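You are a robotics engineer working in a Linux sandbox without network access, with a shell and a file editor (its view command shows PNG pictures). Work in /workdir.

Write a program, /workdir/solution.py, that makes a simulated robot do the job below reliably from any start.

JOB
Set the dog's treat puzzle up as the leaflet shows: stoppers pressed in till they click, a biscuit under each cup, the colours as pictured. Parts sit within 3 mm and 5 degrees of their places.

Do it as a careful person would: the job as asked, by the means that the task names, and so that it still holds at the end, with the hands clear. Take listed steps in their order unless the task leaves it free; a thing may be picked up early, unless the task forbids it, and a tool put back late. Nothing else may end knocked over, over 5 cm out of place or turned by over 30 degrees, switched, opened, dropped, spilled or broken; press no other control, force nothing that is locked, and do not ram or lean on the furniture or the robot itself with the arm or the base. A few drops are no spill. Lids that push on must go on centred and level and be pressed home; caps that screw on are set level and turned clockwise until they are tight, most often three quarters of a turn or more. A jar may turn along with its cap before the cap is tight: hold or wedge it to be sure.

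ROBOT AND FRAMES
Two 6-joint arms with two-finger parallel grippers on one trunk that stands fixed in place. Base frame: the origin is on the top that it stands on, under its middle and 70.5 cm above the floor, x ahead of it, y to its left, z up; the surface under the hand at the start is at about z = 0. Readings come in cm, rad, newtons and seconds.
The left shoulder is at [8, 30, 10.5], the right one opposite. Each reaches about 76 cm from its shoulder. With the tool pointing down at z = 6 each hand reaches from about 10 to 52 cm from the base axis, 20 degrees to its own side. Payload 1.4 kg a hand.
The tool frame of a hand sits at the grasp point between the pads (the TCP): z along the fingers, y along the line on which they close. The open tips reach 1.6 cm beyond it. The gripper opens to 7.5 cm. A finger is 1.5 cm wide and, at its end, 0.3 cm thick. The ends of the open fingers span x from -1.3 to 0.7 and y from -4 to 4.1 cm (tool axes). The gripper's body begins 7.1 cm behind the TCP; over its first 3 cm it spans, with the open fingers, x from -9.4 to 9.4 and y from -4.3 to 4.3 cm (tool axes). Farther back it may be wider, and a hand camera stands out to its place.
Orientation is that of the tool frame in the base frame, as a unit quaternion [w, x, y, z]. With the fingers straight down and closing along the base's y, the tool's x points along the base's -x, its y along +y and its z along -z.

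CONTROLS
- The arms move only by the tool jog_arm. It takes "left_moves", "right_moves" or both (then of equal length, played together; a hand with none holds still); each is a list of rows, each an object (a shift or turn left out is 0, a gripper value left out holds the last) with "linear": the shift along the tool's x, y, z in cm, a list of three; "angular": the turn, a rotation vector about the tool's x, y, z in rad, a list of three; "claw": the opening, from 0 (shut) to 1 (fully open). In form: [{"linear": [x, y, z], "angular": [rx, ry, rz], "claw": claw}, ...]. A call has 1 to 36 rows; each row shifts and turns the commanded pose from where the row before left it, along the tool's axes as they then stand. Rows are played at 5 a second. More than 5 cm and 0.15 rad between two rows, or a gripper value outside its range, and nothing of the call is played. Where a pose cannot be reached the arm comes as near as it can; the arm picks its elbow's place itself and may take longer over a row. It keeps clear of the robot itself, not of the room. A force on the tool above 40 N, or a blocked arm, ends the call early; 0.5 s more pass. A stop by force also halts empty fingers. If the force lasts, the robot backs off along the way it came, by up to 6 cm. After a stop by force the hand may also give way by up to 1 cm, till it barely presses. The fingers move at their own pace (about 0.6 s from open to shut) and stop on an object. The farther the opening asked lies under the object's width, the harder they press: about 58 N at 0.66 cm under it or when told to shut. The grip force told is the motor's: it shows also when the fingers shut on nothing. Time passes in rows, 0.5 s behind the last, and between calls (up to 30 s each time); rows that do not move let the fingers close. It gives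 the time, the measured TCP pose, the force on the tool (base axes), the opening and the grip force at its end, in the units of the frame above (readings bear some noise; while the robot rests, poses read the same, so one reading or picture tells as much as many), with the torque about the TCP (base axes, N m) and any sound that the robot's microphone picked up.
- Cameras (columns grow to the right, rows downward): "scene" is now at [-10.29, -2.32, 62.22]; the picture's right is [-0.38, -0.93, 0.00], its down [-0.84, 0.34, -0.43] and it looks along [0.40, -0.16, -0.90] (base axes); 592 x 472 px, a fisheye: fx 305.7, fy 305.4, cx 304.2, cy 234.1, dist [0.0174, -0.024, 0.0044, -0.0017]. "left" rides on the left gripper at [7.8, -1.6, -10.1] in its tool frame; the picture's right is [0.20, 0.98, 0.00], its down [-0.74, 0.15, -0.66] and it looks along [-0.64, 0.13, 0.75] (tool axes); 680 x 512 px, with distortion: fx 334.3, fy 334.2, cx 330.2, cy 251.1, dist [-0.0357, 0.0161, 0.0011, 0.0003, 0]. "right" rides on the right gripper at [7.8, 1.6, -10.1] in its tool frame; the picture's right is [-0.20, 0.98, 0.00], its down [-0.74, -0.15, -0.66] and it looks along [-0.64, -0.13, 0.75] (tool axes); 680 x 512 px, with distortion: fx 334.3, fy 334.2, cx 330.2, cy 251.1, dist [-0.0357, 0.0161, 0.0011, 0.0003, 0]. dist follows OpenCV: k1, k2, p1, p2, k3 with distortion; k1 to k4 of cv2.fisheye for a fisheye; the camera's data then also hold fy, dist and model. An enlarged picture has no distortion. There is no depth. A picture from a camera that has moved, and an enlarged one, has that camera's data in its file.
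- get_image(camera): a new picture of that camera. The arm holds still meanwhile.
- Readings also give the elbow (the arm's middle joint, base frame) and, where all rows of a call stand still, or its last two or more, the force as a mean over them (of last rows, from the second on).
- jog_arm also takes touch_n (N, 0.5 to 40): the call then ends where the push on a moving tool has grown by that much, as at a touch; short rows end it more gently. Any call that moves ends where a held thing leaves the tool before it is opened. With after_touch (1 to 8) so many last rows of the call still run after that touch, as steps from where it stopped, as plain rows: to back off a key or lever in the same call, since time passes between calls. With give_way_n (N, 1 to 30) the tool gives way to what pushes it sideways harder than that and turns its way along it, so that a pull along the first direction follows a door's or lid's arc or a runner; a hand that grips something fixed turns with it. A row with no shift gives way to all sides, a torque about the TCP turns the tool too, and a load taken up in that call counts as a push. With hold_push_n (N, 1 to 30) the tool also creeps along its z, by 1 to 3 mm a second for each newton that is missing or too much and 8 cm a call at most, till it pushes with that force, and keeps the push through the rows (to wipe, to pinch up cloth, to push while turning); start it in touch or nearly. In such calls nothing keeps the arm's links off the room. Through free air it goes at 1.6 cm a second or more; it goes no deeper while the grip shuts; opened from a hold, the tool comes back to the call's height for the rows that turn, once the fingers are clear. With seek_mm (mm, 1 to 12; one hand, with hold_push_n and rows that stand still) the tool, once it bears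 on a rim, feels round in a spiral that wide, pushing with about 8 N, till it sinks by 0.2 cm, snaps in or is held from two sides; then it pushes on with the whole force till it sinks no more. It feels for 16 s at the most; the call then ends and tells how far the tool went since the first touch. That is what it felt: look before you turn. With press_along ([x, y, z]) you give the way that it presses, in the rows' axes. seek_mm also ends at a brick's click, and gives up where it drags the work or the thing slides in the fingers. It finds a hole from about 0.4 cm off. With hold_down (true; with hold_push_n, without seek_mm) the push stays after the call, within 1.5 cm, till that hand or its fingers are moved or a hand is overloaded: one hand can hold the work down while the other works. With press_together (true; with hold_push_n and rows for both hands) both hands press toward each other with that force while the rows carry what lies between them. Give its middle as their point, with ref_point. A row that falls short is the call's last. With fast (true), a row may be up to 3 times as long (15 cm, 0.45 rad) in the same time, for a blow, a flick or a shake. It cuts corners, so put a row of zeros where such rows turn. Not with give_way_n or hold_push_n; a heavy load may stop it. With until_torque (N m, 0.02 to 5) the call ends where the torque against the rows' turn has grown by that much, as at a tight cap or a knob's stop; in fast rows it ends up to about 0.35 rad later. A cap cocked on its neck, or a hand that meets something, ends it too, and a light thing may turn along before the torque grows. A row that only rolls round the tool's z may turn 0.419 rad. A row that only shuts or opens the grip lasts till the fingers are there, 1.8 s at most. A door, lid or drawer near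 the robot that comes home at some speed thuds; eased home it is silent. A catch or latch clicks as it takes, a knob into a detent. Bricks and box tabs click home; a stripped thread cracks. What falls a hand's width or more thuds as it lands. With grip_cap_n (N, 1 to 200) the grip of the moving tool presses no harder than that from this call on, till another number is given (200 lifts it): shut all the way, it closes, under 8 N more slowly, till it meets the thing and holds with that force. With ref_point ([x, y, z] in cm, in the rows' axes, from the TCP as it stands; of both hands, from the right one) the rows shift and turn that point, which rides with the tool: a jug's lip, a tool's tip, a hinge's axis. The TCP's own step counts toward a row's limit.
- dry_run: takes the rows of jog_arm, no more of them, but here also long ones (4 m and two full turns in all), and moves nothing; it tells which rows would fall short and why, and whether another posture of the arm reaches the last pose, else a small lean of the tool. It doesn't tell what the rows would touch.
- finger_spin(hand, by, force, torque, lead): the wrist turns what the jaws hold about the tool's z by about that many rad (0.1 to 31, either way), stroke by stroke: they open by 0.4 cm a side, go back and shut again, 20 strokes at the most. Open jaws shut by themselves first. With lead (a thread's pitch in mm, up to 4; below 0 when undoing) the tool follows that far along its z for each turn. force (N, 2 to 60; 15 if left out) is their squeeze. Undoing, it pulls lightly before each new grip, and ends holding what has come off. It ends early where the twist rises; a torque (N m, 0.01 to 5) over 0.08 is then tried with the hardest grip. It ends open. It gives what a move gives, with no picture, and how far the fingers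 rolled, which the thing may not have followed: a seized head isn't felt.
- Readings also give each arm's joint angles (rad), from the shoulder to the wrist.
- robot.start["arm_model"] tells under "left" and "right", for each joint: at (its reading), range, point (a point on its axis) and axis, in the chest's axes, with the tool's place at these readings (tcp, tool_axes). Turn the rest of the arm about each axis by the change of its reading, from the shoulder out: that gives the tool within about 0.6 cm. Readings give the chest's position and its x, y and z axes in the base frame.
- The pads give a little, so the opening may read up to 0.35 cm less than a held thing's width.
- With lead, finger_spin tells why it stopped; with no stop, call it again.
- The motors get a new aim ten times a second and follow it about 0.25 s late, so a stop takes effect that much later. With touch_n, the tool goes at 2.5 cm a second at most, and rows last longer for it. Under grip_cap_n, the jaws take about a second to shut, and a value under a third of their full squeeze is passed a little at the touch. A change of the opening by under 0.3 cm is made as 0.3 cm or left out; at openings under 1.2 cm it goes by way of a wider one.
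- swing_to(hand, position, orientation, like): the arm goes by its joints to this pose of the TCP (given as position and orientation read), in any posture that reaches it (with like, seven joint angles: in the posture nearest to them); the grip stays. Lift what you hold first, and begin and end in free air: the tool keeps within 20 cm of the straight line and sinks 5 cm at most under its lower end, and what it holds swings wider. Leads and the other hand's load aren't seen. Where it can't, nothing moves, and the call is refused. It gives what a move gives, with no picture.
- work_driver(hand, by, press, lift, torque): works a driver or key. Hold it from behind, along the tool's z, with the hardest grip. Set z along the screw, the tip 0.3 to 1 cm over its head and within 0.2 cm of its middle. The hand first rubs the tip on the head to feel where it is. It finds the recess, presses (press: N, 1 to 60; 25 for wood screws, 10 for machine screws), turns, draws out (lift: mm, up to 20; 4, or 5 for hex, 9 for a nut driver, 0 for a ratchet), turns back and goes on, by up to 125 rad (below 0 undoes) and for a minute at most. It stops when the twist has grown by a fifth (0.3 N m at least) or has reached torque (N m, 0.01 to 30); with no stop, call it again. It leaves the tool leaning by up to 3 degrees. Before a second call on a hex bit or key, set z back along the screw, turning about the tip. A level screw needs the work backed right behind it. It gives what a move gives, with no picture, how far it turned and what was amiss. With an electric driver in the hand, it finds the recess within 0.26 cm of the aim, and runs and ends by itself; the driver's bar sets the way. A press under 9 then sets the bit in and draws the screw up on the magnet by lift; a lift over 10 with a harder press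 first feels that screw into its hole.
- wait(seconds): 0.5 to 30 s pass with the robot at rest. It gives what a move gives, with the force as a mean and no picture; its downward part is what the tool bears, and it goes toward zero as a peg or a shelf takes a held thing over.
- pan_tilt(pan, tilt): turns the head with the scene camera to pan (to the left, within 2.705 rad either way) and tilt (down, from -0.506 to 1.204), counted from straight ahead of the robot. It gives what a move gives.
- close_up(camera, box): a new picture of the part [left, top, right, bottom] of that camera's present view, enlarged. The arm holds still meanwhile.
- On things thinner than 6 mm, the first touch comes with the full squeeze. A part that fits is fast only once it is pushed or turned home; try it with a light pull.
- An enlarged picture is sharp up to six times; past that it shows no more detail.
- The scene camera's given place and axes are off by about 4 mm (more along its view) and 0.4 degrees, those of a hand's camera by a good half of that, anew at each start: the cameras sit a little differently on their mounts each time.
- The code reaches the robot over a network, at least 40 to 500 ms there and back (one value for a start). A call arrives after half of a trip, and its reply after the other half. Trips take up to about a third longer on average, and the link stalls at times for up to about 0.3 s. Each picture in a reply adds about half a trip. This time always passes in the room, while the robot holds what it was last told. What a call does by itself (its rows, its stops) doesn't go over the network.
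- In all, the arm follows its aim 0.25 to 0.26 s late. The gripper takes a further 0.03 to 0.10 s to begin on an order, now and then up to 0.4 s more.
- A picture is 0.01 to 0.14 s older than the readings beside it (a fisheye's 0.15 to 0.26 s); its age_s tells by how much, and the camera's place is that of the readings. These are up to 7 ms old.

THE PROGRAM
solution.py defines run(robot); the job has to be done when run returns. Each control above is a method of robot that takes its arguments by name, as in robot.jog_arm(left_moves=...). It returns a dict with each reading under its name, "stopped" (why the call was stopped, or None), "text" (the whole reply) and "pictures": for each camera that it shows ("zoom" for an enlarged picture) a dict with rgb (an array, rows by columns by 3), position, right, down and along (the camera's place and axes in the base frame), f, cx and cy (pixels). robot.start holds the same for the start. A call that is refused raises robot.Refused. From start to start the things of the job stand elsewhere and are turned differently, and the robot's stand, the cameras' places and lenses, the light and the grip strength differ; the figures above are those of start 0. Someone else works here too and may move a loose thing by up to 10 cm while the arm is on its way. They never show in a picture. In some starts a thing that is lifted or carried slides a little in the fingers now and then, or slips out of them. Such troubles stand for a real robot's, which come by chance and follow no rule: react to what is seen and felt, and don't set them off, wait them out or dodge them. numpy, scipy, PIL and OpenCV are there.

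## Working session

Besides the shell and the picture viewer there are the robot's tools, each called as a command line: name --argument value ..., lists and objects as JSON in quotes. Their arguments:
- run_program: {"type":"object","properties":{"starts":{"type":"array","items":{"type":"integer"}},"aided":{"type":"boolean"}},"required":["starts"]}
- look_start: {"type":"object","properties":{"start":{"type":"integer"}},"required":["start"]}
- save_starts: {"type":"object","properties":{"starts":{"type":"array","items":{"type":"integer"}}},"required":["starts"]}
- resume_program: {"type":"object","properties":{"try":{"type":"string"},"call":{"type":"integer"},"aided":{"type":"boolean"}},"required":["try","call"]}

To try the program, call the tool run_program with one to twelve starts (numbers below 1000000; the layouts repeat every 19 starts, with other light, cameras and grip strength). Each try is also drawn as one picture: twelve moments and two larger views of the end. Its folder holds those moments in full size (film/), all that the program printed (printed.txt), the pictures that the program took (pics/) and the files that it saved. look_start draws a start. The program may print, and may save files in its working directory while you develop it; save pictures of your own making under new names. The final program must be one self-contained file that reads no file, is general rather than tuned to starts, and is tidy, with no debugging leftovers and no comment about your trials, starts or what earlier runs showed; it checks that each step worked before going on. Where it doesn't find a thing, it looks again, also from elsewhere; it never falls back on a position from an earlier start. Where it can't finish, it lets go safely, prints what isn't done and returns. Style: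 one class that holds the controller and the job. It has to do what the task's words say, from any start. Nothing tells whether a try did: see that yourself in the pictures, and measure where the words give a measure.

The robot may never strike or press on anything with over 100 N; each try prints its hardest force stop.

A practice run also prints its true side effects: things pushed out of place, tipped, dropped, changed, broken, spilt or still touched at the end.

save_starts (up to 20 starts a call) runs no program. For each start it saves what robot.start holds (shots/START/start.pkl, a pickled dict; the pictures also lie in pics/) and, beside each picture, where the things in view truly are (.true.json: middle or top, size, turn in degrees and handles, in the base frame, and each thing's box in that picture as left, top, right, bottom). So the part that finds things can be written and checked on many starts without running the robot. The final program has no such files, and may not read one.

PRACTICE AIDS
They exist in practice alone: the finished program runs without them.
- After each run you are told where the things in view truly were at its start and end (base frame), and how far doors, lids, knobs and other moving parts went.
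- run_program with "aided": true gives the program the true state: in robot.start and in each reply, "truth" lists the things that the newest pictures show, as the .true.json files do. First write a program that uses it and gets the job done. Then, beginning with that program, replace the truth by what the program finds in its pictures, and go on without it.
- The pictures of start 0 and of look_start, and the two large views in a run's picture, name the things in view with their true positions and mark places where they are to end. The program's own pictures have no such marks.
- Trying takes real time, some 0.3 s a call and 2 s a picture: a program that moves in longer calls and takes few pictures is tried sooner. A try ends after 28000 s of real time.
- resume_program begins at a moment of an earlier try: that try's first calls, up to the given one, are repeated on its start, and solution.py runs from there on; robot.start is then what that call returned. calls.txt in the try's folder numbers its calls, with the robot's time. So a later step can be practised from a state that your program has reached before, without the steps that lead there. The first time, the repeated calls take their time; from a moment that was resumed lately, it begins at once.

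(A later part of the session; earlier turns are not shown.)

```bash
cd /workdir && cat src/c_arm.py && sed -n 1,260p src/d_job.py
```

```text
# ---------------------------------------------------------------- the arms
# Joint angles `q` are the true ones: the readings plus the `offsets` that calibration finds.
# It also finds `base`, the shift from the arm's own frame to the one that the head's camera sees.

STIFFNESS = np.array([7800, 7800, 7800, 1000, 1000, 900])  # N cm per rad


@lru_cache(64)
def gripper(gap, side):
    """A hand in its tool frame: fingers, their carriage, body and wrist; given its side, also its camera."""
    solids = []
    for finger in (-1, 1):
        tip, knee, root = [(z, x, 0.58, finger * gap / 2, finger * (gap / 2 + thickness))
                           for z, x, thickness in ((1.51, -0.62, 0.28), (-0.85, -2.47, 0.65), (-5.5, -6.87, 2.6))]
        solids += [stack(tip, knee, step=0.1), stack(knee, root)]
    half = max(4.5, gap / 2 + 3)
    blocks = [(-5.5, -9, -9.6, 0.65, -half, half), (-9, -15, -7.3, -1.5, -2.9, 2.9), (-15, -22, -9, 1, -4, 4)]
    if side:
        blocks.append((-9.3, -12.7, 6.9, 10.3, -1.7 * side - 1.5, -1.7 * side + 1.5))
    solids += [stack((z0, *outline), (z1, *outline), step=0.5) for z0, z1, *outline in blocks]
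    return shape(solids, blur=0.25)


def headroom(hand, tool, floor):
    """How far the fingers have to be raised to clear a floor, and the height of the hand's body over it."""
    heights = [(solid.corners @ tool[2, :3]).min() + tool[2, 3] - floor for solid in hand.solids]
    lift = max(0, 0.25 - min(heights[:4]))
    return lift, min(heights[4:]) + lift


def holds_on(item, side):
    """Ways to take a part however it lies: with the pads level, at any lean that the table allows."""
    kind, up = item.kind, item.T[2, :3]
    if kind is UPRIGHT or abs(up[2]) > 0.95:
        yaws = range(0, 360, 90 if kind is UPRIGHT else 30)
    else:
        yaws = np.degrees(np.arctan2(up[1], up[0])) + np.array([0, 180])
    for yaw in yaws:
        width = 4.0 if kind is UPRIGHT and yaw % 180 else kind.grasps[0].width
        hand = gripper(width + 2, side)
        for height, lean in product(kind.waists, range(-180, 180, 5)):
            tool = item.T @ tool_pose(Z * height, yaw, lean) @ shift(*-PAD)
            if abs(tool[2, 1]) < 0.4 and tool[2, 2] < -0.6:
                lift, spare = headroom(hand, tool, lowest(kind, item.T))
                if lift < 0.6 and spare > 0.9:
                    yield SimpleNamespace(T=inverse(item.T) @ shift(z=lift) @ tool, width=width, direct=False,
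                                          cost=2 / spare + 2 * lift)


def releases(kind, grasp, side):
    """The poses, with their costs, in which a held part can be let go just over the origin.

    It is turned about the line between the pads, best so far that it comes to stand.
    """
    hand, across = gripper(grasp.width + 1, side), pads_on(inverse(grasp.T))[:3, 1]
    for degrees in range(-180, 180, 5):
        rests = [(0, kind.steady)] + [(over, 12 if kind is STOPPER else 4) for over, _ in kind.falls]
        costs = [over / 6 + 3 * ((abs(degrees) - over) / (most + 1)) ** 2
                 for over, most in rests if abs(abs(degrees) - over) <= most]
        T = shift(z=0.1) @ resting(kind, turn(across * degrees * DEG))
        if costs and (T @ grasp.T)[2, 2] < -0.4:
            lift, spare = headroom(hand, T @ grasp.T, 0)
            if lift < 0.45 and spare > 0.9:
                yield min(costs) + 2 / spare + 2 * lift, shift(z=lift) @ T


def make_arm(start, name):
    model = start["arm_model"][name]
    chest = from_axes(start["chest axes"], start["chest position"])
    moving = np.linalg.norm(model["axis"], axis=1) > 0.5
    axes = unit(np.array(model["axis"])[moving]) @ chest[:3, :3].T
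    points = carry(chest, np.array(model["point"])[moving])
    at = np.array(model["at"])[moving]
    arm = SimpleNamespace(name=name, side=1 if name == "left" else -1, moving=moving, axes=axes, points=points, at=at,
                          limits=np.array(model["range"])[moving].T, offsets=np.zeros(6), base=np.zeros(3), q=at,
                          home=chest @ from_axes(model["tool_axes"], model["tcp"]), held=None, parked=False)
    arm.read_mount = arm.mount = inverse(read_tool(start, name)) @ make_view(start["pictures"][name]).T
    return arm


def read_tool(reply, name):
    rotation = Rotation.from_quat(np.roll(reply[name + "_orientation"], -1))
    return pose(rotation.as_matrix(), reply[name + "_position"])


def forward(arm, q):
    """The tool's pose at these joint angles, and its Jacobian."""
    T, axes, points = np.eye(4), np.zeros((6, 3)), np.zeros((6, 3))
    for i, change in enumerate(q - arm.at):
        axes[i], points[i] = T[:3, :3] @ arm.axes[i], carry(T, arm.points[i])
        rotation = cv2.Rodrigues(arm.axes[i] * change)[0]
        T = T @ pose(rotation, arm.points[i] - rotation @ arm.points[i])
    T = T @ arm.home
    return T, np.hstack([np.cross(axes, T[:3, 3] - points), axes]).T


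def joints_at(arm, read, joints):
    """The true joint angles for a read tool pose, which is more exact than the read `joints`."""
    for _ in range(2):
        now, jacobian = forward(arm, joints)
        joints = joints + np.linalg.lstsq(jacobian, difference(now, read), rcond=1e-4)[0]
    return joints + arm.offsets


def tool_at(arm, q=None):
    return shift(*arm.base) @ forward(arm, arm.q if q is None else q)[0]


def fit_errors(arm, sightings):
    """The joints' offsets and the base's shift that explain pairs of joint readings and true tool poses."""
    def misfit(errors):
        tools = [shift(*errors[6:]) @ forward(arm, joints + errors[:6] * DEG)[0] for joints, _ in sightings]
        gaps = [difference(tool, true) / np.repeat([0.12, 0.3 * DEG], 3) for tool, (_, true) in zip(tools, sightings)]
        return np.r_[np.ravel(gaps), errors / (1.5, 1.5, 2, 3, 3, 3, 2, 2, 2)]

    errors = least_squares(misfit, np.zeros(9)).x
    return errors[:6] * DEG, errors[6:]


def yielding(arm, q, point):
    """How far the soft joints have to be aimed past q for each newton that a point is to push straight down."""
    tool, jacobian = forward(arm, q)
    lever = point - arm.base - tool[:3, 3]
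    return jacobian.T @ np.r_[-Z, np.cross(lever, -Z)] / STIFFNESS


def bearing(arm, point):
    """The direction from the arm's base to a point, in degrees."""
    return np.degrees(np.arctan2(point[1] - arm.points[0, 1], point[0] - arm.points[0, 0]))


def solve(arm, T, q=None, margin=0.03):
    """Joint angles for a tool pose; at a joint's limit the orientation gives way, not the position."""
    if q is None:
        swing = (bearing(arm, T[:3, 3]) - bearing(arm, arm.home[:3, 3])) * DEG * arm.axes[0, 2]
        q = np.r_[arm.at[0] + swing, arm.at[1:]]
    low, high = arm.limits + arm.offsets + [[margin], [-margin]]
    weights = np.array([1, 1, 1, 5, 5, 5])
    for _ in range(30):
        now, jacobian = forward(arm, q)
        error, jacobian = difference(shift(*arm.base) @ now, T) * weights, jacobian * weights[:, None]
        for _ in range(2):
            step = np.linalg.solve(jacobian.T @ jacobian + 0.05 * np.eye(6), jacobian.T @ error)
            jacobian = jacobian * ~((q <= low) & (step < 0) | (q >= high) & (step > 0))
        q = np.clip(q + step / max(1, np.abs(step).max() / 0.5), low, high)
        if np.abs(step).max() < 2e-5:
            break
    return q


def reaches(arm, T, q):
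    tool = tool_at(arm, q)
    return distance(tool, T) < 0.1 and angle(tool, T) < 0.5


def steps_between(A, B, length, degrees):
    count = int(np.ceil(max(distance(A, B) / length, angle(A, B) / degrees, 1e-6)))
    return [between(A, B, (i + 1) / count) for i in range(count)]


def glide(arm, q, T, pace=2.0):
    """The joint path that takes the tool from q straight to T."""
    path = [q]
    for waypoint in steps_between(tool_at(arm, q), T, pace, 4.5):
        path.append(solve(arm, waypoint, path[-1]))
    return path


def sweep(start, end):
    """The joint path that eases from one set of angles to another."""
    count = 2 + int(np.abs(end - start).max() / 0.06)
    return [start + (end - start) * share for share in 0.5 - 0.5 * np.cos(np.linspace(0, np.pi, count))]


def rows_along(arm, path):
    """Rows for jog_arm that follow a joint path."""
    poses = [tool_at(arm, path[0] - arm.offsets)]
    for q in path[1:]:
        poses += steps_between(poses[-1], tool_at(arm, q - arm.offsets), 4.5, 8)
    steps = [inverse(a) @ b for a, b in zip(poses, poses[1:])]
    return [{"linear": step[:3, 3].tolist(), "angular": rotvec(step).tolist()} for step in steps]


def post(x, y, radius, height):
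    return shape([lathe((radius, 0), (radius, height))]), shift(x, y)


ROBOT = [post(6, 30, 5.5, 25), post(6, -30, 5.5, 25), post(3, 0, 4.5, 50)]
PROBE = post(0, 0, 0.5, 2)[0]
BOUNDS = [(shape([stack((0, *outline), (25, *outline), step=2)]), np.eye(4))  # beyond them stand things of no concern
          for outline in ((49, 60, -70, 60), (15, 60, -70, -59))]


# ---------------------------------------------------------------- the job

SEEN, FOUND = 0.62, 0.66  # the clarity asked of a thing where it is expected, and elsewhere
FELT = 2.5  # N of grip
PATIENCE = 9  # tries for one step


class TreatPuzzle:
    """Moves the arms, keeps track of the parts and builds the puzzle.

    A step that goes wrong raises RuntimeError; `build` then clears the hands, looks again and repeats it.
    """

    def __init__(self, robot):
        self.robot = robot
        self.arms = [make_arm(robot.start, name) for name in ("left", "right")]
        self.head_mount = np.eye(4)
        self.board = self.leaflet = None
        self.trays, self.loose, self.placed, self.doubts, self.steps = [], [], [], [], []
        self.drop = None
        self.sure = self.clicked = False
        self.tries, self.chance = 0, np.random.default_rng(0)
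        self.note(robot.start)

    # ------------------------------------------------------------ what stands where

    def things(self, *without):
        """Everything known that stands, as (shape, pose)."""
        items = [self.board, self.leaflet, *self.loose, *self.placed]
        items = [item for item in items if item and all(item is not other for other in without)]
        return [(item.kind, self.pose_of(item)) for item in items] + self.trays

    def pose_of(self, item):
        return self.board.T @ item.seat if hasattr(item, "seat") else item.T

    def forget(self, item):
        self.loose = [other for other in self.loose if other is not item]
        self.placed = [other for other in self.placed if other is not item]

    def missing(self):
        """How many parts of each name are not known to be anywhere."""
        known = self.loose + self.placed + [arm.held for arm in self.arms if arm.held]
        return Counter(kind.name for kind in KIT) - Counter(item.kind.name for item in known)

    def room(self, arm, tool, hand):
        """The free distance round a hand and what it holds, even if that slides, and their lowest height."""
        bodies = [(hand, tool)]
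        for depth in {0, max(0, slack(arm.held) - 1)} if arm.held else ():
            bodies.append((arm.held.kind, shift(z=-depth) @ tool @ arm.held.grip))
        obstacles = self.things() + ROBOT + ([] if arm.held else BOUNDS)
        return clearance(bodies, obstacles), min(lowest(body, T) for body, T in bodies)

    # ------------------------------------------------------------ moving

    def note(self, reply):
        """Takes over the readings and checks that the hands still have what they held."""
        self.clicked |= "snap" in reply.get("heard", "")
        for arm in self.arms:
            joints = np.array(reply[arm.name + "_joint angles"])[arm.moving]
            arm.q = joints_at(arm, read_tool(reply, arm.name), joints)
            arm.gap, arm.squeeze = reply[arm.name + "_finger_gap"], reply[arm.name + "_gripper_force"]
        for arm in self.arms:
            if arm.held and (arm.gap < arm.held.width - 0.8 or arm.squeeze < 1.2):
                name, arm.held, self.drop = arm.held.kind.name, None, (arm, *tool_at(arm)[:2, 3])
                raise RuntimeError(f"the {name} has slipped out of the fingers")

    def jog(self, arm, rows, **options):
        """Plays rows and returns the last reply; it ends early where the robot stops."""
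        arm.parked = False
        for first in range(0, len(rows), 36):
            reply = self.robot.jog_arm(**{arm.name + "_moves": rows[first:first + 36]}, **options)
            self.note(reply)
            if reply["stopped"] or "out of reach" in reply["text"]:
                break
        return reply

    def move(self, arm, target, tolerance=0.3, pace=1.5, **options):
        """Moves the tool straight to a pose and tells whether nothing stopped it."""
        for _ in range(3):
            path = glide(arm, arm.q, target, pace)
            if self.jog(arm, rows_along(arm, path), **options)["stopped"]:
                return False
            if distance(tool_at(arm), tool_at(arm, path[-1])) < tolerance:
                break
        return True

    def route(self, arm, goal, hand):
        """The joint paths up, across and down to a goal. Parts are carried as low as is safe."""
        floor = 2.5 if arm.held and self.sure and not self.missing() else 17
        best = -np.inf, None
        for height in range(6, 36, 3):
            up, down = (glide(arm, q, shift(z=max(0, height - tool_at(arm, q)[2, 3])) @ tool_at(arm, q))
                        for q in (arm.q, goal))
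            across = sweep(up[-1], down[-1])
            rooms = np.array([self.room(arm, tool_at(arm, q), hand) for q in across[::2] + across[-1:]])
            spare = min(rooms[:, 0].min() - 1.8, rooms[:, 1].min() - floor)
            if spare > best[0] + 0.1:
                best = spare, (up, across, down[::-1])
            if spare >= 0:
                break
        return best[1]

    def travel(self, arm, target, gap=None, descend=True):
        """Lifts the hand, takes it across and brings it down to a pose."""
        goal = solve(arm, target)
        for _ in range(3):
            up, across, down = self.route(arm, goal, gripper(max(arm.gap, gap or 0), arm.side))
            path = up + across + (down if descend else [])
            rows = rows_along(arm, path)
            if gap is not None:
                rows[len(rows) // 2]["claw"] = min(gap / 7.5, 1.0)
            reply = self.jog(arm, rows)
            if not reply["stopped"] and distance(tool_at(arm), tool_at(arm, path[-1])) < 3:
                return
            if "out of reach" not in reply["text"]:
                break
        raise RuntimeError(f"the {arm.name} arm was stopped on its way")

    def set_gap(self, arm, gap, **options):
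        self.jog(arm, [{"claw": min(gap / 7.5, 1.0)}, {}, {}], **options)

    def rise(self, arm):
        """Lifts a hand straight up from among the things."""
        tool = tool_at(arm)
        if tool[2, 3] < 21:
            self.move(arm, shift(z=22 - tool[2, 3]) @ tool, tolerance=2)

    def use(self, arm):
        """Parks the other arms out of this one's way; with None, all arms out of the head's view."""
        for other in self.arms:
            if other is not arm and not other.parked:
                yaw = 105 * other.side
                self.travel(other, tool_pose(carry(level(other.points[0] * [1, 1, 0], yaw), (42, 0, 27)), yaw, 34))
                other.parked = True

    # ------------------------------------------------------------ seeing

    def look(self, arm):
        view = make_view(self.robot.get_image(camera=arm.name)["pictures"][arm.name])
        arm.q = joints_at(arm, view.T @ inverse(arm.read_mount), arm.q - arm.offsets)
        view.T = tool_at(arm) @ arm.mount
        view.hiders = [(gripper(arm.gap + (0.7 if arm.held else 0), None), tool_at(arm))]
        return view

    def overview(self, point, width):
        """An enlarged picture from the head of the stretch of table round a point."""
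        self.use(None)
        camera = make_view(self.robot.start["pictures"]["scene"])
        sight = np.asarray(point) - camera.T[:3, 3]
        down = np.arctan2(-sight[2], np.hypot(sight[0], sight[1]))
        self.note(self.robot.pan_tilt(pan=float(np.arctan2(sight[1], sight[0])), tilt=float(min(down, 1.2))))
        half = camera.f[0] * np.arctan(width / 2 / np.linalg.norm(sight))
        box = np.r_[np.maximum(camera.centre - half, 0), np.minimum(camera.centre + half, camera.size)]
        view = make_view(self.robot.close_up(camera="scene", box=box.astype(int).tolist())["pictures"]["zoom"])
        view.T = view.T @ self.head_mount
        return view

    def look_at(self, arm, x, y):
        """Takes a picture of a place on the table with a hand's camera, from a safe height."""
        self.use(arm)
        point = np.array([x, y, 0.0])
        for height in 21, 24, 27:
            target = tool_pose(point + Z * height, bearing(arm, point), 15)
            if self.room(arm, tool_at(arm, solve(arm, target)), gripper(7.5, arm.side))[0] > 2.5:
                break
        self.travel(arm, shift(*-4 * unit(point - arm.points[0]) * [1, 1, 0]) @ target, 7.5)
        return self.look(arm)

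    @staticmethod
    def shows(view, kind, T, others):
        """Whether a picture leaves little doubt that a thing of this kind is at a pose."""
        return clarity(view, kind, T, others, doubt=0.3) > FOUND and colour_match(view, kind, T, others) > 0.35

    def find_board(self):
        """Finds the board, which lies flat on the table and so also shows how the head's camera is off."""
        attitudes = [level((0, 0, 0), yaw) for yaw in range(-45, 46, 3)]
        for point in (28, -8, 0), (28, 12, 0), (28, -28, 0):
            view = self.overview(point, 50)
            for guess in search(view, BOARD, attitudes, table_places((10, 50), (-40, 30), 0, 0.65), 5):
                others = [(item.kind, guess @ item.seat) for item in self.placed]
                result = fit(view, BOARD, guess, (2, 2, 1, 0.4, 0.4, 5), 1.25, others, tries=3)
                if self.shows(view, BOARD, result.T, others):
                    self.board = SimpleNamespace(kind=BOARD, T=level((*result.T[:2, 3], 0), heading(result.T)))
                    self.head_mount = self.head_mount @ inverse(view.T) @ self.board.T @ inverse(result.T) @ view.T
                    return
        raise RuntimeError("the board is nowhere to be seen")

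    def read_leaflet(self):
        """The cups in the order of the wells, as the leaflet's view from above has them."""
        attitudes = [level((0, 0, 0), yaw) for yaw in range(-30, 31, 3)]
        disc, slips = (table_places((-size, size), (-size, size), 0, 0.25) @ PAGE for size in (0.6, 2.0))
        pictured = slips[:, None, None] + PICTURED_WELLS[:, None] + disc
        for point in (50, 15, 10), (50, -10, 10), (45, 30, 10), (50, 5, 5):
            view = self.overview(point, 62)
            guesses = search(view, LEAFLET, attitudes, table_places((25, 60), (-45, 45), 0, 1.0), 5)
            fits = [fit(view, LEAFLET, T, (2, 2, 0.3, 0.3, 0.3, 5), 2.0, tries=3) for T in guesses]
            for result in sorted(fits, key=lambda result: -result.score):
                if self.shows(view, LEAFLET, result.T, []):
                    self.leaflet = SimpleNamespace(kind=LEAFLET, T=result.T)
                    colours = np.median(sample(view.smooth, project(view, carry(result.T, pictured))), axis=2)
                    matches = [(resemblance(colours, [cup.printed for cup in order]).min(1).max(), order)
                               for order in permutations(CUPS)]
                    (match, order), (second, _) = sorted(matches, key=lambda match: -match[0])[:2]
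                    if match > max(0.2, 1.5 * second):
                        return order
        raise RuntimeError("the leaflet cannot be read")

    def find_trays(self, views):
        """Finds the trays; the one in which the uprights stand has a rack on their side."""
        self.trays, others, found = [], self.things(), []
        attitudes = [level((0, 0, 0), yaw) for yaw in range(-30, 31, 4)]
        for view in views:
            for guess in search(view, TRAY, attitudes, table_places((12, 45), (-60, 45), 0, 0.8), 3):
                T = fit(view, TRAY, guess, (1, 1, 0.2, 0.3, 0.3, 3), 1.0, others, tries=3).T
                found.append((clarity(view, TRAY, T, others, doubt=0.3), level((*T[:2, 3], 0), heading(T))))
        for clear, T in sorted(found, key=lambda entry: -entry[0]):
            if clear > FOUND and all(distance(T, other) > 20 for _, other in self.trays):
                uprights = [(inverse(T) @ item.T)[:2, 3] for item in self.loose if item.kind is UPRIGHT]
                sides = [np.sign(x) for x, y in uprights if abs(x) < 11 and abs(y) < 15]
                self.trays.append((RIM_WITH_RACK if sides else RIM, T @ turn(Z * np.pi * (sum(sides) < 0))))

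    def has_room(self, kind, T):
        """Whether a part could be at a pose without taking another one's place."""
        middle, things = shift(*kind.middle), self.things()
        gaps = [distance(T @ middle, place @ middle) for other, place in things if other is kind]
        return min(gaps, default=99) > max(2.4, kind.radius / 2) and clearance([(kind, T)], things, 0) > -0.95

    def spot(self, view, kind, fallen, area):
        """The poses at which a picture shows loose parts of a kind that are not yet known."""
        others, count = self.things(), self.missing()[kind.name]
        places = table_places(*area, TRAY_FLOOR / 2, 1.3 * kind.grain)
        places[depth_in(BOARD.solids[0], carry(inverse(self.board.T), places + Z)) > 0, 2] = BOARD_TOP
        variants = 3 if fallen or kind.period == 180 else 1
        guesses = search(view, kind, attitudes_of(kind, fallen), places, (count + 5) * variants, variants)
        guesses += [self.board.T @ seat @ shift(z=height) for other, seat in self.undone()[:1] if fallen and other is kind
                    for height in (0, kind.entry)]
        poses = [fit_loose(view, kind, T, others, fallen, 0.75).T for T in guesses
                 if clearance([(kind, T)], self.things(self.board), 0) > -1]
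        ranked = sorted(((clarity(view, kind, T, others, doubt=0.3), T) for T in poses), key=lambda entry: -entry[0])
        poses = [fit_loose(view, kind, T, others, fallen, 0.5, rounds=3).T for clear, T in ranked[:count + 2] if clear > 0.5]
        return [T for T in poses if self.shows(view, kind, T, others)]

    def collect(self, views, fallen, area=((6, 52), (-66, 50))):
        """Adds the missing parts that the pictures show; those that a closer look has belied count less."""
        for name in list(self.missing()):
            kind, found = KINDS[name], []
            for view in views:
                for T in self.spot(view, kind, fallen, area):
                    doubts = sum(distance(T, item.T) < 1.5 and angle(T, item.T) < 12 for item in self.doubts)
                    found.append((clarity(view, kind, T, self.things(), doubt=0.3) - 0.08 * doubts, T))
            for clear, T in sorted(found, key=lambda entry: -entry[0]):
                if clear > FOUND and self.missing()[name] and self.has_room(kind, T):
                    self.loose.append(SimpleNamespace(kind=kind, T=T, fallen=fallen))

    def track(self, view, item, reach, rounds=0):
        """Measures a loose part again and tells whether it is still there."""
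        others = self.things(item)
        result = fit_loose(view, item.kind, item.T, others, item.fallen, reach, rounds)
```

```bash
cd /workdir && sed -n 260,740p src/d_job.py
```

```text
        result = fit_loose(view, item.kind, item.T, others, item.fallen, reach, rounds)
        if result.sight < 0.4 or clarity(view, item.kind, result.T, others) < SEEN:
            return False
        item.T = result.T
        return True

    def survey(self, fallen):
        """Checks the loose parts with the head, and looks for those that are missing."""
        views = [self.overview(point, 48) for point in ((29, 23, 2), (29, -42, 4), (26, -9, 2))]
        self.loose = [item for item in self.loose if any(self.track(view, item, 0.75) for view in views)]
        self.collect(views, fallen)
        if len(self.trays) < 2:
            self.find_trays(views)

    def hunt(self, fallen):
        """Looks with the hands' cameras, from one place after another, for the parts that are still missing."""
        left, right = self.arms
        places = [(right, 28, -42), (right, 22, -54), (right, 36, -12), (left, 28, 26), (left, 22, 2), (left, 26, 40),
                  (right, 44, -36), (right, 18, -16), (left, 38, 6)]
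        for arm, x, y in places:
            if self.missing():
                self.collect([self.look_at(arm, x, y)], fallen)

    def sight_board(self, arm, view, first):
        """Where a hand's picture has the board; at first the arm's errors may put it far from its place."""
        T = self.board.T
        if first:
            attitudes = [turn((np.array(step) - 1) * 4 * DEG) @ pose(T[:3, :3]) for step in np.ndindex(3, 3, 3)]
            places = T[:3, 3] + np.vstack([table_places((-4, 4), (-4, 4), z, 0.65) for z in (-1.5, 0, 1.5)])
            starts = search(view, BOARD, attitudes, places, 5)
            result = fit(view, BOARD, T, (2, 2, 2, 4, 4, 4), 1.2, starts=starts, tries=3)
        else:
            wrist = inverse(T) @ tool_at(arm) @ shift(z=-12)
            result = fit(view, BOARD, T, (1, 1, 1, 4, 4, 4), 1.2, pivot=wrist, tries=6)
        if clarity(view, BOARD, result.T) > FOUND:
            return result.T
        if first:
            raise RuntimeError("the board is not where it was")
        return self.sight_board(arm, view, True)

    def calibrate(self, arm):
        """Finds the camera's place from the fingers, and the arm's errors from three views of the board."""
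        self.use(arm)
        sightings = []
        for aside, roll, lean, height in (-4, 0, 16, 12), (10, 30, 35, 18), (6, 40, 5, 9):
            point = carry(self.board.T, (0, aside * arm.side, BOARD_TOP))
            target = tool_pose(point, bearing(arm, point) + roll * arm.side, lean) @ shift(z=-height)
            if sightings:
                self.jog(arm, rows_along(arm, sweep(arm.q, solve(arm, target))))
            else:
                self.travel(arm, target)
            view, tool = self.look(arm), tool_at(arm)
            if not sightings:
                bare = SimpleNamespace(**{**vars(view), "hiders": []})
                fingers = fit(bare, gripper(arm.gap, None), tool, (0.2, 0.2, 0.2, 0.1, 0.1, 0.1), 0.7, pivot=np.eye(4))
                arm.mount = inverse(fingers.T) @ view.T
                view.T = tool @ arm.mount
            joints = arm.q - arm.offsets
            sightings.append((joints, self.board.T @ inverse(self.sight_board(arm, view, not sightings)) @ tool))
            arm.offsets, arm.base = fit_errors(arm, sightings)
            arm.q = joints + arm.offsets

    def measure_held(self, arm, view):
        """Measures how a part sits in the fingers, and looks along it whether it has slid."""
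        item, kind, tool, others = arm.held, arm.held.kind, tool_at(arm), self.things()
        result = fit_held(view, kind, tool, [item.taken, item.grip], others)
        rolls = (0, -7, 7) if kind is BOTTLE else (0,)
        slid = best_of(fit_held(view, kind, tool, [item.grip @ level(-Z * depth, roll) for roll in rolls], others, True)
                       for depth in np.arange(0.5, slack(item) + 0.5, 0.6))
        if slid.score > result.score + 0.05 and clarity(view, kind, slid.T) > SEEN:
            grips = [inverse(tool) @ slid.T @ shift(x, 0, z) for x in (0, -0.4, 0.4) for z in (0, -0.3, 0.3)]
            result = fit_held(view, kind, tool, grips, others, True)
            item.taken = inverse(tool) @ result.T
        if clarity(view, kind, result.T, others) < SEEN:
            raise RuntimeError(f"the {kind.name} is not seen in the fingers")
        item.grip = inverse(tool) @ result.T
        return result.T

    def measure_seat(self, view, kind, seat, hiders, reach=0.6):
        """Where a seat is now, from the board and the parts that it holds."""
        uprights = [item for item in self.placed if item.kind is UPRIGHT]
        others, model = self.things(self.board, *uprights) + hiders, board_with(uprights)
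        board = fit(view, model, self.board.T, (0.5, 0.5, 0.3, 0.3, 0.3, 1.5), reach, others, tries=5)
        if clarity(view, model, board.T, others) < SEEN:
            raise RuntimeError("the board is not where it was")
        if kind is not STOPPER:
            self.board.T = board.T
            return board.T @ seat
        bottle = min((item for item in self.placed if item.kind is BOTTLE), key=lambda item: distance(item.seat, seat))
        others, spread = self.things(bottle) + hiders, (0.2, 0.3, 0.2, 0.7, 4, 1)
        result = fit(view, BOTTLE, board.T @ bottle.seat, spread, 0.6, others, pivot=np.eye(4), tries=3)
        if clarity(view, BOTTLE, result.T, others) > SEEN:
            bottle.hangs = inverse(board.T) @ result.T
        return board.T @ bottle.hangs @ inverse(bottle.seat) @ seat

    def misplaced(self, view, item):
        """Whether a picture clearly shows that a part is not in its seat."""
        kind = item.kind
        goal = self.measure_seat(view, kind, item.seat, [] if kind is UPRIGHT else [(kind, self.pose_of(item))])
        others, spin = self.things(item), kind.period == 180
        snug = fit(view, kind, goal, (0.1, 0.1, 0.1, 1.5, 1.5, 0.1 + spin), 0.3, others, tries=3)
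        free = fit(view, kind, goal, (0.6, 0.6, 0.6, 6, 6, 0.1 + 6 * spin), 0.9, others, tries=5)
        off = distance(goal @ shift(*kind.middle), free.T @ shift(*kind.middle)) > 0.35 or angle(goal, free.T) > 5
        absent = clarity(view, kind, snug.T, [other for other in others if other[0] is not BOARD]) < 0.45
        return snug.sight > 0.3 and (absent or off and free.score > snug.score + 0.15)

    def inspect(self):
        """Checks from the head that the parts are still in their seats, and takes back the steps of the others."""
        self.find_board()
        view = self.overview(carry(self.board.T, (0, 0, 6)), 36)
        for item in self.placed[::-1]:
            if self.misplaced(view, item):
                print(f"Setback: a {item.kind.name} is no longer in its place")
                self.forget(item)

    # ------------------------------------------------------------ planning

    def whim(self):
        """A random cost, so that a step that has gone wrong is not tried in the same way each time."""
        return self.chance.uniform(0, 2 * max(0, self.tries - 1))

    def strain(self, arm, tool, lift, margin):
        """How badly a pose suits an arm; infinite unless it reaches the pose and can lift the tool from it."""
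        if abs(wrap(heading(tool) + 180 - bearing(arm, tool[:3, 3]))) > 115:
            return np.inf
        q, raised = solve(arm, tool, margin=margin), shift(z=lift) @ tool
        if not (reaches(arm, tool, q) and reaches(arm, raised, solve(arm, raised, q, margin))):
            return np.inf
        return ((q[4] - np.pi / 2) / 0.6) ** 2 + q[5] ** 2 + max(0, -tool[1, 3] * arm.side - 16)

    def best_turn(self, arm, kind, T, grasp, opening, lift, obstacles, strict=True):
        """The cost and the turn, of those that leave a part at T as it is, that suit the arm best."""
        hand, options = gripper(grasp.width + opening, arm.side), []
        for yaw in range(0, 360, kind.period):
            twist = turn(Z * yaw * DEG)
            tool = T @ twist @ grasp.T
            cost = self.strain(arm, tool, lift, 0.1 if strict else 0.04)
            if kind is STOPPER and T[2, 3] > 10:
                cost += 6 * (tool[:3, 1] @ self.board.T[:3, 1]) ** 2
            options.append((cost, twist))
        best = np.inf, None
        for cost, twist in sorted(options, key=lambda option: option[0]):
            if cost < best[0]:
                room = clearance([(hand, T @ twist @ grasp.T)], obstacles + ROBOT, 2)
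                if room > (0.25 if strict else -0.2):
                    best = min(best, (cost + 3 * (2 - room) ** 2, twist), key=lambda option: option[0])
        return best

    def plan_direct(self, item, seat):
        """The arm and the grasp, if any, with which a part can both be taken and be put in its seat."""
        kind, best = item.kind, (np.inf, None)
        ends = (self.board.T @ seat, 0.8, kind.hover, self.things(item, self.board)), (item.T, 2, 1, self.things(item))
        for arm in sorted(self.arms, key=lambda arm: abs(arm.points[0, 1] - item.T[1, 3])):
            for grasp in sorted(kind.grasps, key=lambda grasp: grasp.cost):
                cost = grasp.cost + self.whim()
                for T, opening, lift, obstacles in ends:
                    if cost < best[0]:
                        more, twist = self.best_turn(arm, kind, T, grasp, opening, lift, obstacles)
                        cost += more
                if cost < best[0]:
                    best = cost, (arm, SimpleNamespace(T=twist @ grasp.T, width=grasp.width, direct=True))
        return best[1]

    def free_spots(self, item):
        """The level places near a part, well clear of everything else, at which it could be set down."""
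        spots, others = table_places((14, 46), (-52, 40), 0, 3), self.things(item) + ROBOT
        for _, T in self.trays:
            spots[(np.abs(carry(inverse(T), spots)[:, :2]) < (11, 15)).all(1), 2] = TRAY_FLOOR
        board = carry(inverse(self.board.T), spots)
        spots = spots[(np.abs(board[:, :2]) > (9.2, 12.5)).any(1)]
        rooms = np.array([clearance([(PROBE, shift(*spot))], others, 7) for spot in spots])
        costs = np.linalg.norm(spots - item.T[:3, 3], axis=1) / 8 - rooms + [self.whim() / 4 for _ in spots]
        return [spots[i] for i in np.argsort(costs) if rooms[i] > 2.5][:30]

    def place_for(self, arm, item, grasp, T, spots):
        """A pose at one of the spots, T turned about the vertical, in which the arm can let go of a part."""
        hand, obstacles = gripper(grasp.width + 1, arm.side), self.things(item) + ROBOT + BOUNDS
        for spot, yaw in product(spots, (0, 30, -30, 60, -60, 85, -85)):
            goal = level(spot, bearing(arm, spot) + yaw - heading(T @ grasp.T) - 180) @ T
            tool = goal @ grasp.T
            bodies = [(item.kind, shift(z=1.3) @ goal), (hand, tool), (hand, tool @ shift(z=-4))]
            if self.strain(arm, tool, 2, 0.08) < 12 and clearance(bodies, obstacles) > 0.9:
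                return goal
        return None

    def can_take(self, arm, item, grasp):
        tool = item.T @ grasp.T
        shut, wide = (gripper(grasp.width + opening, arm.side) for opening in (0.4, 2))
        back = self.standoff(item.kind, item.T, tool)
        return (self.strain(arm, tool, 1, 0.08) < 12 and distance(tool_at(arm, solve(arm, back)), back) < 0.3
                and clearance([(shut, tool), (wide, tool)], [(item.kind, item.T)]) > 0.05
                and clearance([(wide, tool), (wide, back)], self.things(item) + ROBOT) > 0.1 - 0.05 * self.tries)

    def plan_detour(self, item):
        """The arm and the grasp, if any, with which a part is best stood up or brought into the open."""
        spots, options = self.free_spots(item), []
        for arm in self.arms:
            for grasp in holds_on(item, arm.side):
                grasp.feasible, extra = None, grasp.cost + abs(arm.points[0, 1] - item.T[1, 3]) / 30 + self.whim() / 2
                options += [(cost + extra, arm, grasp, T) for cost, T in releases(item.kind, grasp, arm.side)]
        failed = set()
        for _, arm, grasp, T in sorted(options, key=lambda option: option[0]):
            if grasp.feasible is None:
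                grasp.feasible = self.can_take(arm, item, grasp)
            tool = T @ grasp.T
            posture = arm.name, round(tool[2, 0], 1), round(tool[2, 3])
            if grasp.feasible and posture not in failed:
                if self.place_for(arm, item, grasp, T, spots) is not None:
                    return arm, grasp
                failed.add(posture)
        return None

    def plan(self, item, seat):
        plan = tilt(item.T) < 25 and self.plan_direct(item, seat) or self.plan_detour(item)
        if not plan:
            raise RuntimeError(f"neither arm can take the {item.kind.name}")
        return plan

    # ------------------------------------------------------------ handling

    @staticmethod
    def standoff(kind, T, tool):
        """The pose, drawn back along the fingers, at which their tips are well above the part."""
        top = carry(T, kind.points)[:, 2].max()
        return tool @ shift(z=-(top + 4.5 - tool[2, 3]) / max(-tool[2, 2], 0.75))

    def approach(self, kind, seat):
        """Brings a hand over a loose part, and follows the part if someone has moved it."""
        for _ in range(5):
            items = [item for item in self.loose if item.kind is kind]
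            if not items:
                break
            item = min(items, key=lambda item: (not item.fallen, distance(item.T, self.board.T @ seat)))
            arm, grasp = self.plan(item, seat)
            self.use(arm)
            self.travel(arm, self.standoff(kind, item.T, item.T @ grasp.T), grasp.width + 2)
            planned, view = item.T, self.look(arm)
            if not self.track(view, item, 1.2, rounds=3):
                self.forget(item)
                self.doubts.append(item)
                self.collect([view], item.fallen, planned[:2, 3:] + (-13, 13))
                if len(items) > sum(other.kind is kind for other in self.loose):
                    break
            elif distance(planned, item.T) < 2 and angle(planned, item.T) < 12:
                return arm, item, grasp
        raise RuntimeError(f"no {kind.name} is to be seen where one was expected")

    def close_on(self, arm, kind, width):
        """Shuts the fingers on a part.

        Even a capped grip meets a thing with a jolt. So the fingers take only their smallest step onto a
        brittle part, from a millimetre nearer each time, till they feel it.
        """
        if kind.force:
            self.set_gap(arm, 0, grip_cap_n=kind.force)
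            return
        for gap in width + np.array([0.25, 0.15, 0.05, -0.05]):
            rows = [row for step in (0.8, 0, -0.19) for row in ({"claw": (gap + step) / 7.5}, {})]
            self.jog(arm, rows + [{}], grip_cap_n=200)
            if arm.squeeze > FELT:
                return

    def take(self, arm, item, grasp):
        kind = item.kind
        self.move(arm, self.standoff(kind, item.T, item.T @ grasp.T), 0.5)
        self.move(arm, item.T @ grasp.T @ shift(z=-1.8), 0.5, touch_n=12)
        before = item.T
        if not self.track(self.look(arm), item, 0.5) and not item.fallen or distance(before, item.T) > 1:
            raise RuntimeError(f"the {kind.name} has moved")
        self.move(arm, item.T @ grasp.T, 0.15, touch_n=10)
        self.close_on(arm, kind, grasp.width)
        if abs(arm.gap - grasp.width) > 0.6 or arm.squeeze < FELT:
            raise RuntimeError(f"the fingers missed the {kind.name}")
        self.forget(item)
        grip = inverse(tool_at(arm)) @ item.T
        item.taken = item.grip = shift(y=-carry(grip, carry(grasp.T, PAD))[1]) @ grip
        item.width, arm.held = grasp.width, item
        self.move(arm, shift(z=3) @ tool_at(arm), 1.0, pace=1.0)
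        self.measure_held(arm, self.look(arm))

    def let_go(self, arm, opening):
        width, arm.held = arm.held.width, None
        self.set_gap(arm, width + opening)

    def set_down(self, arm):
        """Sets the held part down at a free spot, standing if the grip allows it."""
        item = arm.held
        grasp, spots = SimpleNamespace(T=inverse(item.grip), width=item.width), self.free_spots(item)
        options = sorted(releases(item.kind, grasp, arm.side), key=lambda option: option[0])
        goals = (self.place_for(arm, item, grasp, T, spots) for _, T in options)
        goal = next((goal for goal in goals if goal is not None), None)
        if goal is None:
            goal = shift(*item.T[:2, 3], 1.5) @ resting(item.kind, pose(item.T[:3, :3]))
        self.travel(arm, shift(z=2 + slack(item)) @ goal @ grasp.T)
        with suppress(RuntimeError):
            self.measure_held(arm, self.look(arm))
        self.bring(arm, goal, 1.2, touch_n=10)
        self.move(arm, goal @ inverse(item.grip), 0.25, pace=0.5, touch_n=6)
        self.let_go(arm, 1.0)
        self.set_gap(arm, item.width + 2.5)
        self.move(arm, tool_at(arm) @ shift(z=-4), 1.5)
        self.drop = arm, *goal[:2, 3]

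    def measure(self, arm, seat):
        """The poses of the held part and of its seat, from one picture."""
        view = self.look(arm)
        held = self.measure_held(arm, view)
        return held, self.measure_seat(view, arm.held.kind, seat, [(arm.held.kind, held)])

    def bring(self, arm, goal, height, **options):
        """Moves the held part, in one go, to a height straight above a pose."""
        return self.move(arm, shift(z=height) @ goal @ inverse(arm.held.grip), np.inf, **options)

    @staticmethod
    def offset(arm, goal):
        """How far the held part is beside a pose and above it."""
        x, y, z = (tool_at(arm) @ arm.held.grip - goal)[:3, 3]
        return np.hypot(x, y), z

    def align(self, arm, seat):
        """Brings the held part just above its seat and returns the seat's pose.

        Coming down in small steps keeps the joints' friction on one side, so that corrections take effect.
        """
        entry = arm.held.kind.entry
        for _ in range(5):
            held, goal = self.measure(arm, seat)
            beside, above = self.offset(arm, goal)
            if beside < 0.4 and above < entry + 1.5 and angle(held, goal) < 2:
                break
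            self.bring(arm, goal, entry + 1.0)
        for _ in range(8):
            beside, above = self.offset(arm, goal)
            if beside < 0.08 and above < entry + 0.55:
                break
            self.bring(arm, goal, max(above - 0.5, min(above, entry + 0.35), entry + 0.15))
        return goal

    def press(self, arm, goal):
        """Pushes the held part ever harder till it is home or clicks, and takes the push off again.

        The uprights lean over under the least sideways force, so the push has to be truly vertical.
        """
        def is_home(margin):
            return self.clicked if kind is STOPPER else self.offset(arm, goal)[1] < margin

        kind, force, self.clicked = arm.held.kind, 0, False
        path = glide(arm, arm.q, goal @ inverse(arm.held.grip), 0.4)
        rest, step = path[-1], yielding(arm, path[-1], goal[:3, 3])
        reply = self.jog(arm, rows_along(arm, path), **({} if kind is STOPPER else {"touch_n": 6}))
        while force < kind.push and not is_home(0.15) and not reply["stopped"]:
            reply = self.jog(arm, rows_along(arm, [rest + step * (force + more) for more in range(5)]))
            force += 4
        home = is_home(0.5 if kind is BISCUIT else 0.27)
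        if force:
            self.jog(arm, rows_along(arm, [rest + step * less for less in range(force, -1, -2)]))
        return home or is_home(0.15)

    def lower(self, arm, seat):
        """Lowers the held part into its seat and tells whether it has gone home."""
        goal = self.align(arm, seat)
        if self.press(arm, goal):
            return True
        self.move(arm, shift(z=arm.held.kind.entry + 1.2 - self.offset(arm, goal)[1]) @ tool_at(arm), 0.5)
        return False

    def put(self, arm, seat):
        """Carries the held part to its seat, puts it in and checks that it stays there."""
        item, kind, goal = arm.held, arm.held.kind, self.board.T @ seat
        grasp = SimpleNamespace(T=inverse(item.grip), width=item.width)
        _, twist = self.best_turn(arm, kind, goal, grasp, 0.8, kind.hover, self.things(self.board), False)
        if twist is None:
            raise RuntimeError(f"the {kind.name} has turned in the fingers")
        self.travel(arm, shift(z=kind.hover) @ goal @ twist @ grasp.T, descend=False)
        view = self.look(arm)
        held = self.measure_held(arm, view)
        if in_sight(view, carry(self.board.T, BOARD.points), [(kind, held)]).mean() > 0.15:
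            goal = self.measure_seat(view, kind, seat, [(kind, held)], 1.2)
        self.travel(arm, shift(z=kind.hover) @ goal @ twist @ inverse(item.grip))
        if not any(self.lower(arm, seat @ twist @ shift(x=aside)) for aside in (0, 0, 0.2, -0.2, 0)):
            raise RuntimeError(f"the {kind.name} does not go in")
        self.let_go(arm, 0.8)
        self.move(arm, self.standoff(kind, self.board.T @ seat, tool_at(arm)), 1.5)
        self.placed.append(SimpleNamespace(kind=kind, seat=seat, hangs=seat))
        if self.misplaced(self.look(arm), self.placed[-1]):
            self.placed.pop()
            self.drop = arm, *goal[:2, 3]
            raise RuntimeError(f"the {kind.name} has not stayed in its place")

    # ------------------------------------------------------------ the steps

    def prepare(self):
        """Reads the leaflet, finds everything and calibrates the arms."""
        for arm in self.arms:
            self.rise(arm)
        self.find_board()
        cups = self.read_leaflet()
        self.steps = [(UPRIGHT, seat) for seat in MORTISES] + [(BOTTLE, seat) for seat in CRADLES]
        self.steps += [(STOPPER, seat @ MOUTH) for seat in CRADLES] + [(BISCUIT, seat) for seat in HOLLOWS[::-1]]
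        self.steps += list(zip(cups, WELLS))[::-1]
        self.survey(False)
        for _ in range(3):
            before = self.board.T
            try:
                for arm in self.arms:
                    self.calibrate(arm)
            except RuntimeError as setback:
                print(f"Setback: {setback}")
                before = None
            self.find_board()
            if before is not None and distance(before, self.board.T) < 0.3 and angle(before, self.board.T) < 1:
                self.hunt(False)
                self.sure = True
                return
        raise RuntimeError("the arms could not be calibrated")

    def undone(self):
        return [(kind, seat) for kind, seat in self.steps if not any(item.seat is seat for item in self.placed)]

    def clear_hands(self):
        for arm in self.arms:
            if arm.held:
                self.set_down(arm)
            elif not arm.parked:
                self.set_gap(arm, arm.gap + 1)
                self.rise(arm)
        self.use(None)

    def recover(self):
        """Gets the hands clear and finds everything anew."""
        self.clear_hands()
        if self.drop and self.missing():
            self.collect([self.look_at(*self.drop)], True)
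        self.inspect()
        self.survey(True)
        self.hunt(True)
        self.sure = True

    def advance(self):
        """Does the next step or, where its part has to be stood up first, takes that part up."""
        kind, seat = self.undone()[0]
        arm, item, grasp = self.approach(kind, seat)
        self.take(arm, item, grasp)
        if grasp.direct:
            self.put(arm, seat)
            self.tries, self.doubts, self.drop = 0, [], None

    def build(self):
        self.prepare()
        for _ in range(len(self.steps) + 3 * PATIENCE):
            try:
                self.tries += 1
                if self.tries > 1:
                    self.recover()
                elif not self.undone():
                    self.inspect()
                if not self.undone():
                    return
                self.advance()
            except (RuntimeError, self.robot.Refused) as setback:
                print(f"Setback: {setback}")
                self.sure = False
            if self.tries >= PATIENCE:
                break
        raise RuntimeError("too many setbacks")

    def run(self):
        try:
            self.build()
            print("The puzzle is set up.")
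        except (RuntimeError, self.robot.Refused) as reason:
            with suppress(RuntimeError, self.robot.Refused):
                self.clear_hands()
            names = [kind.name for kind, _ in self.undone()] if self.steps else ["all parts"]
            print(f"Given up: {reason}. Not in place: {', '.join(names) or 'nothing that is known'}.")


def run(robot):
    TreatPuzzle(robot).run()
```

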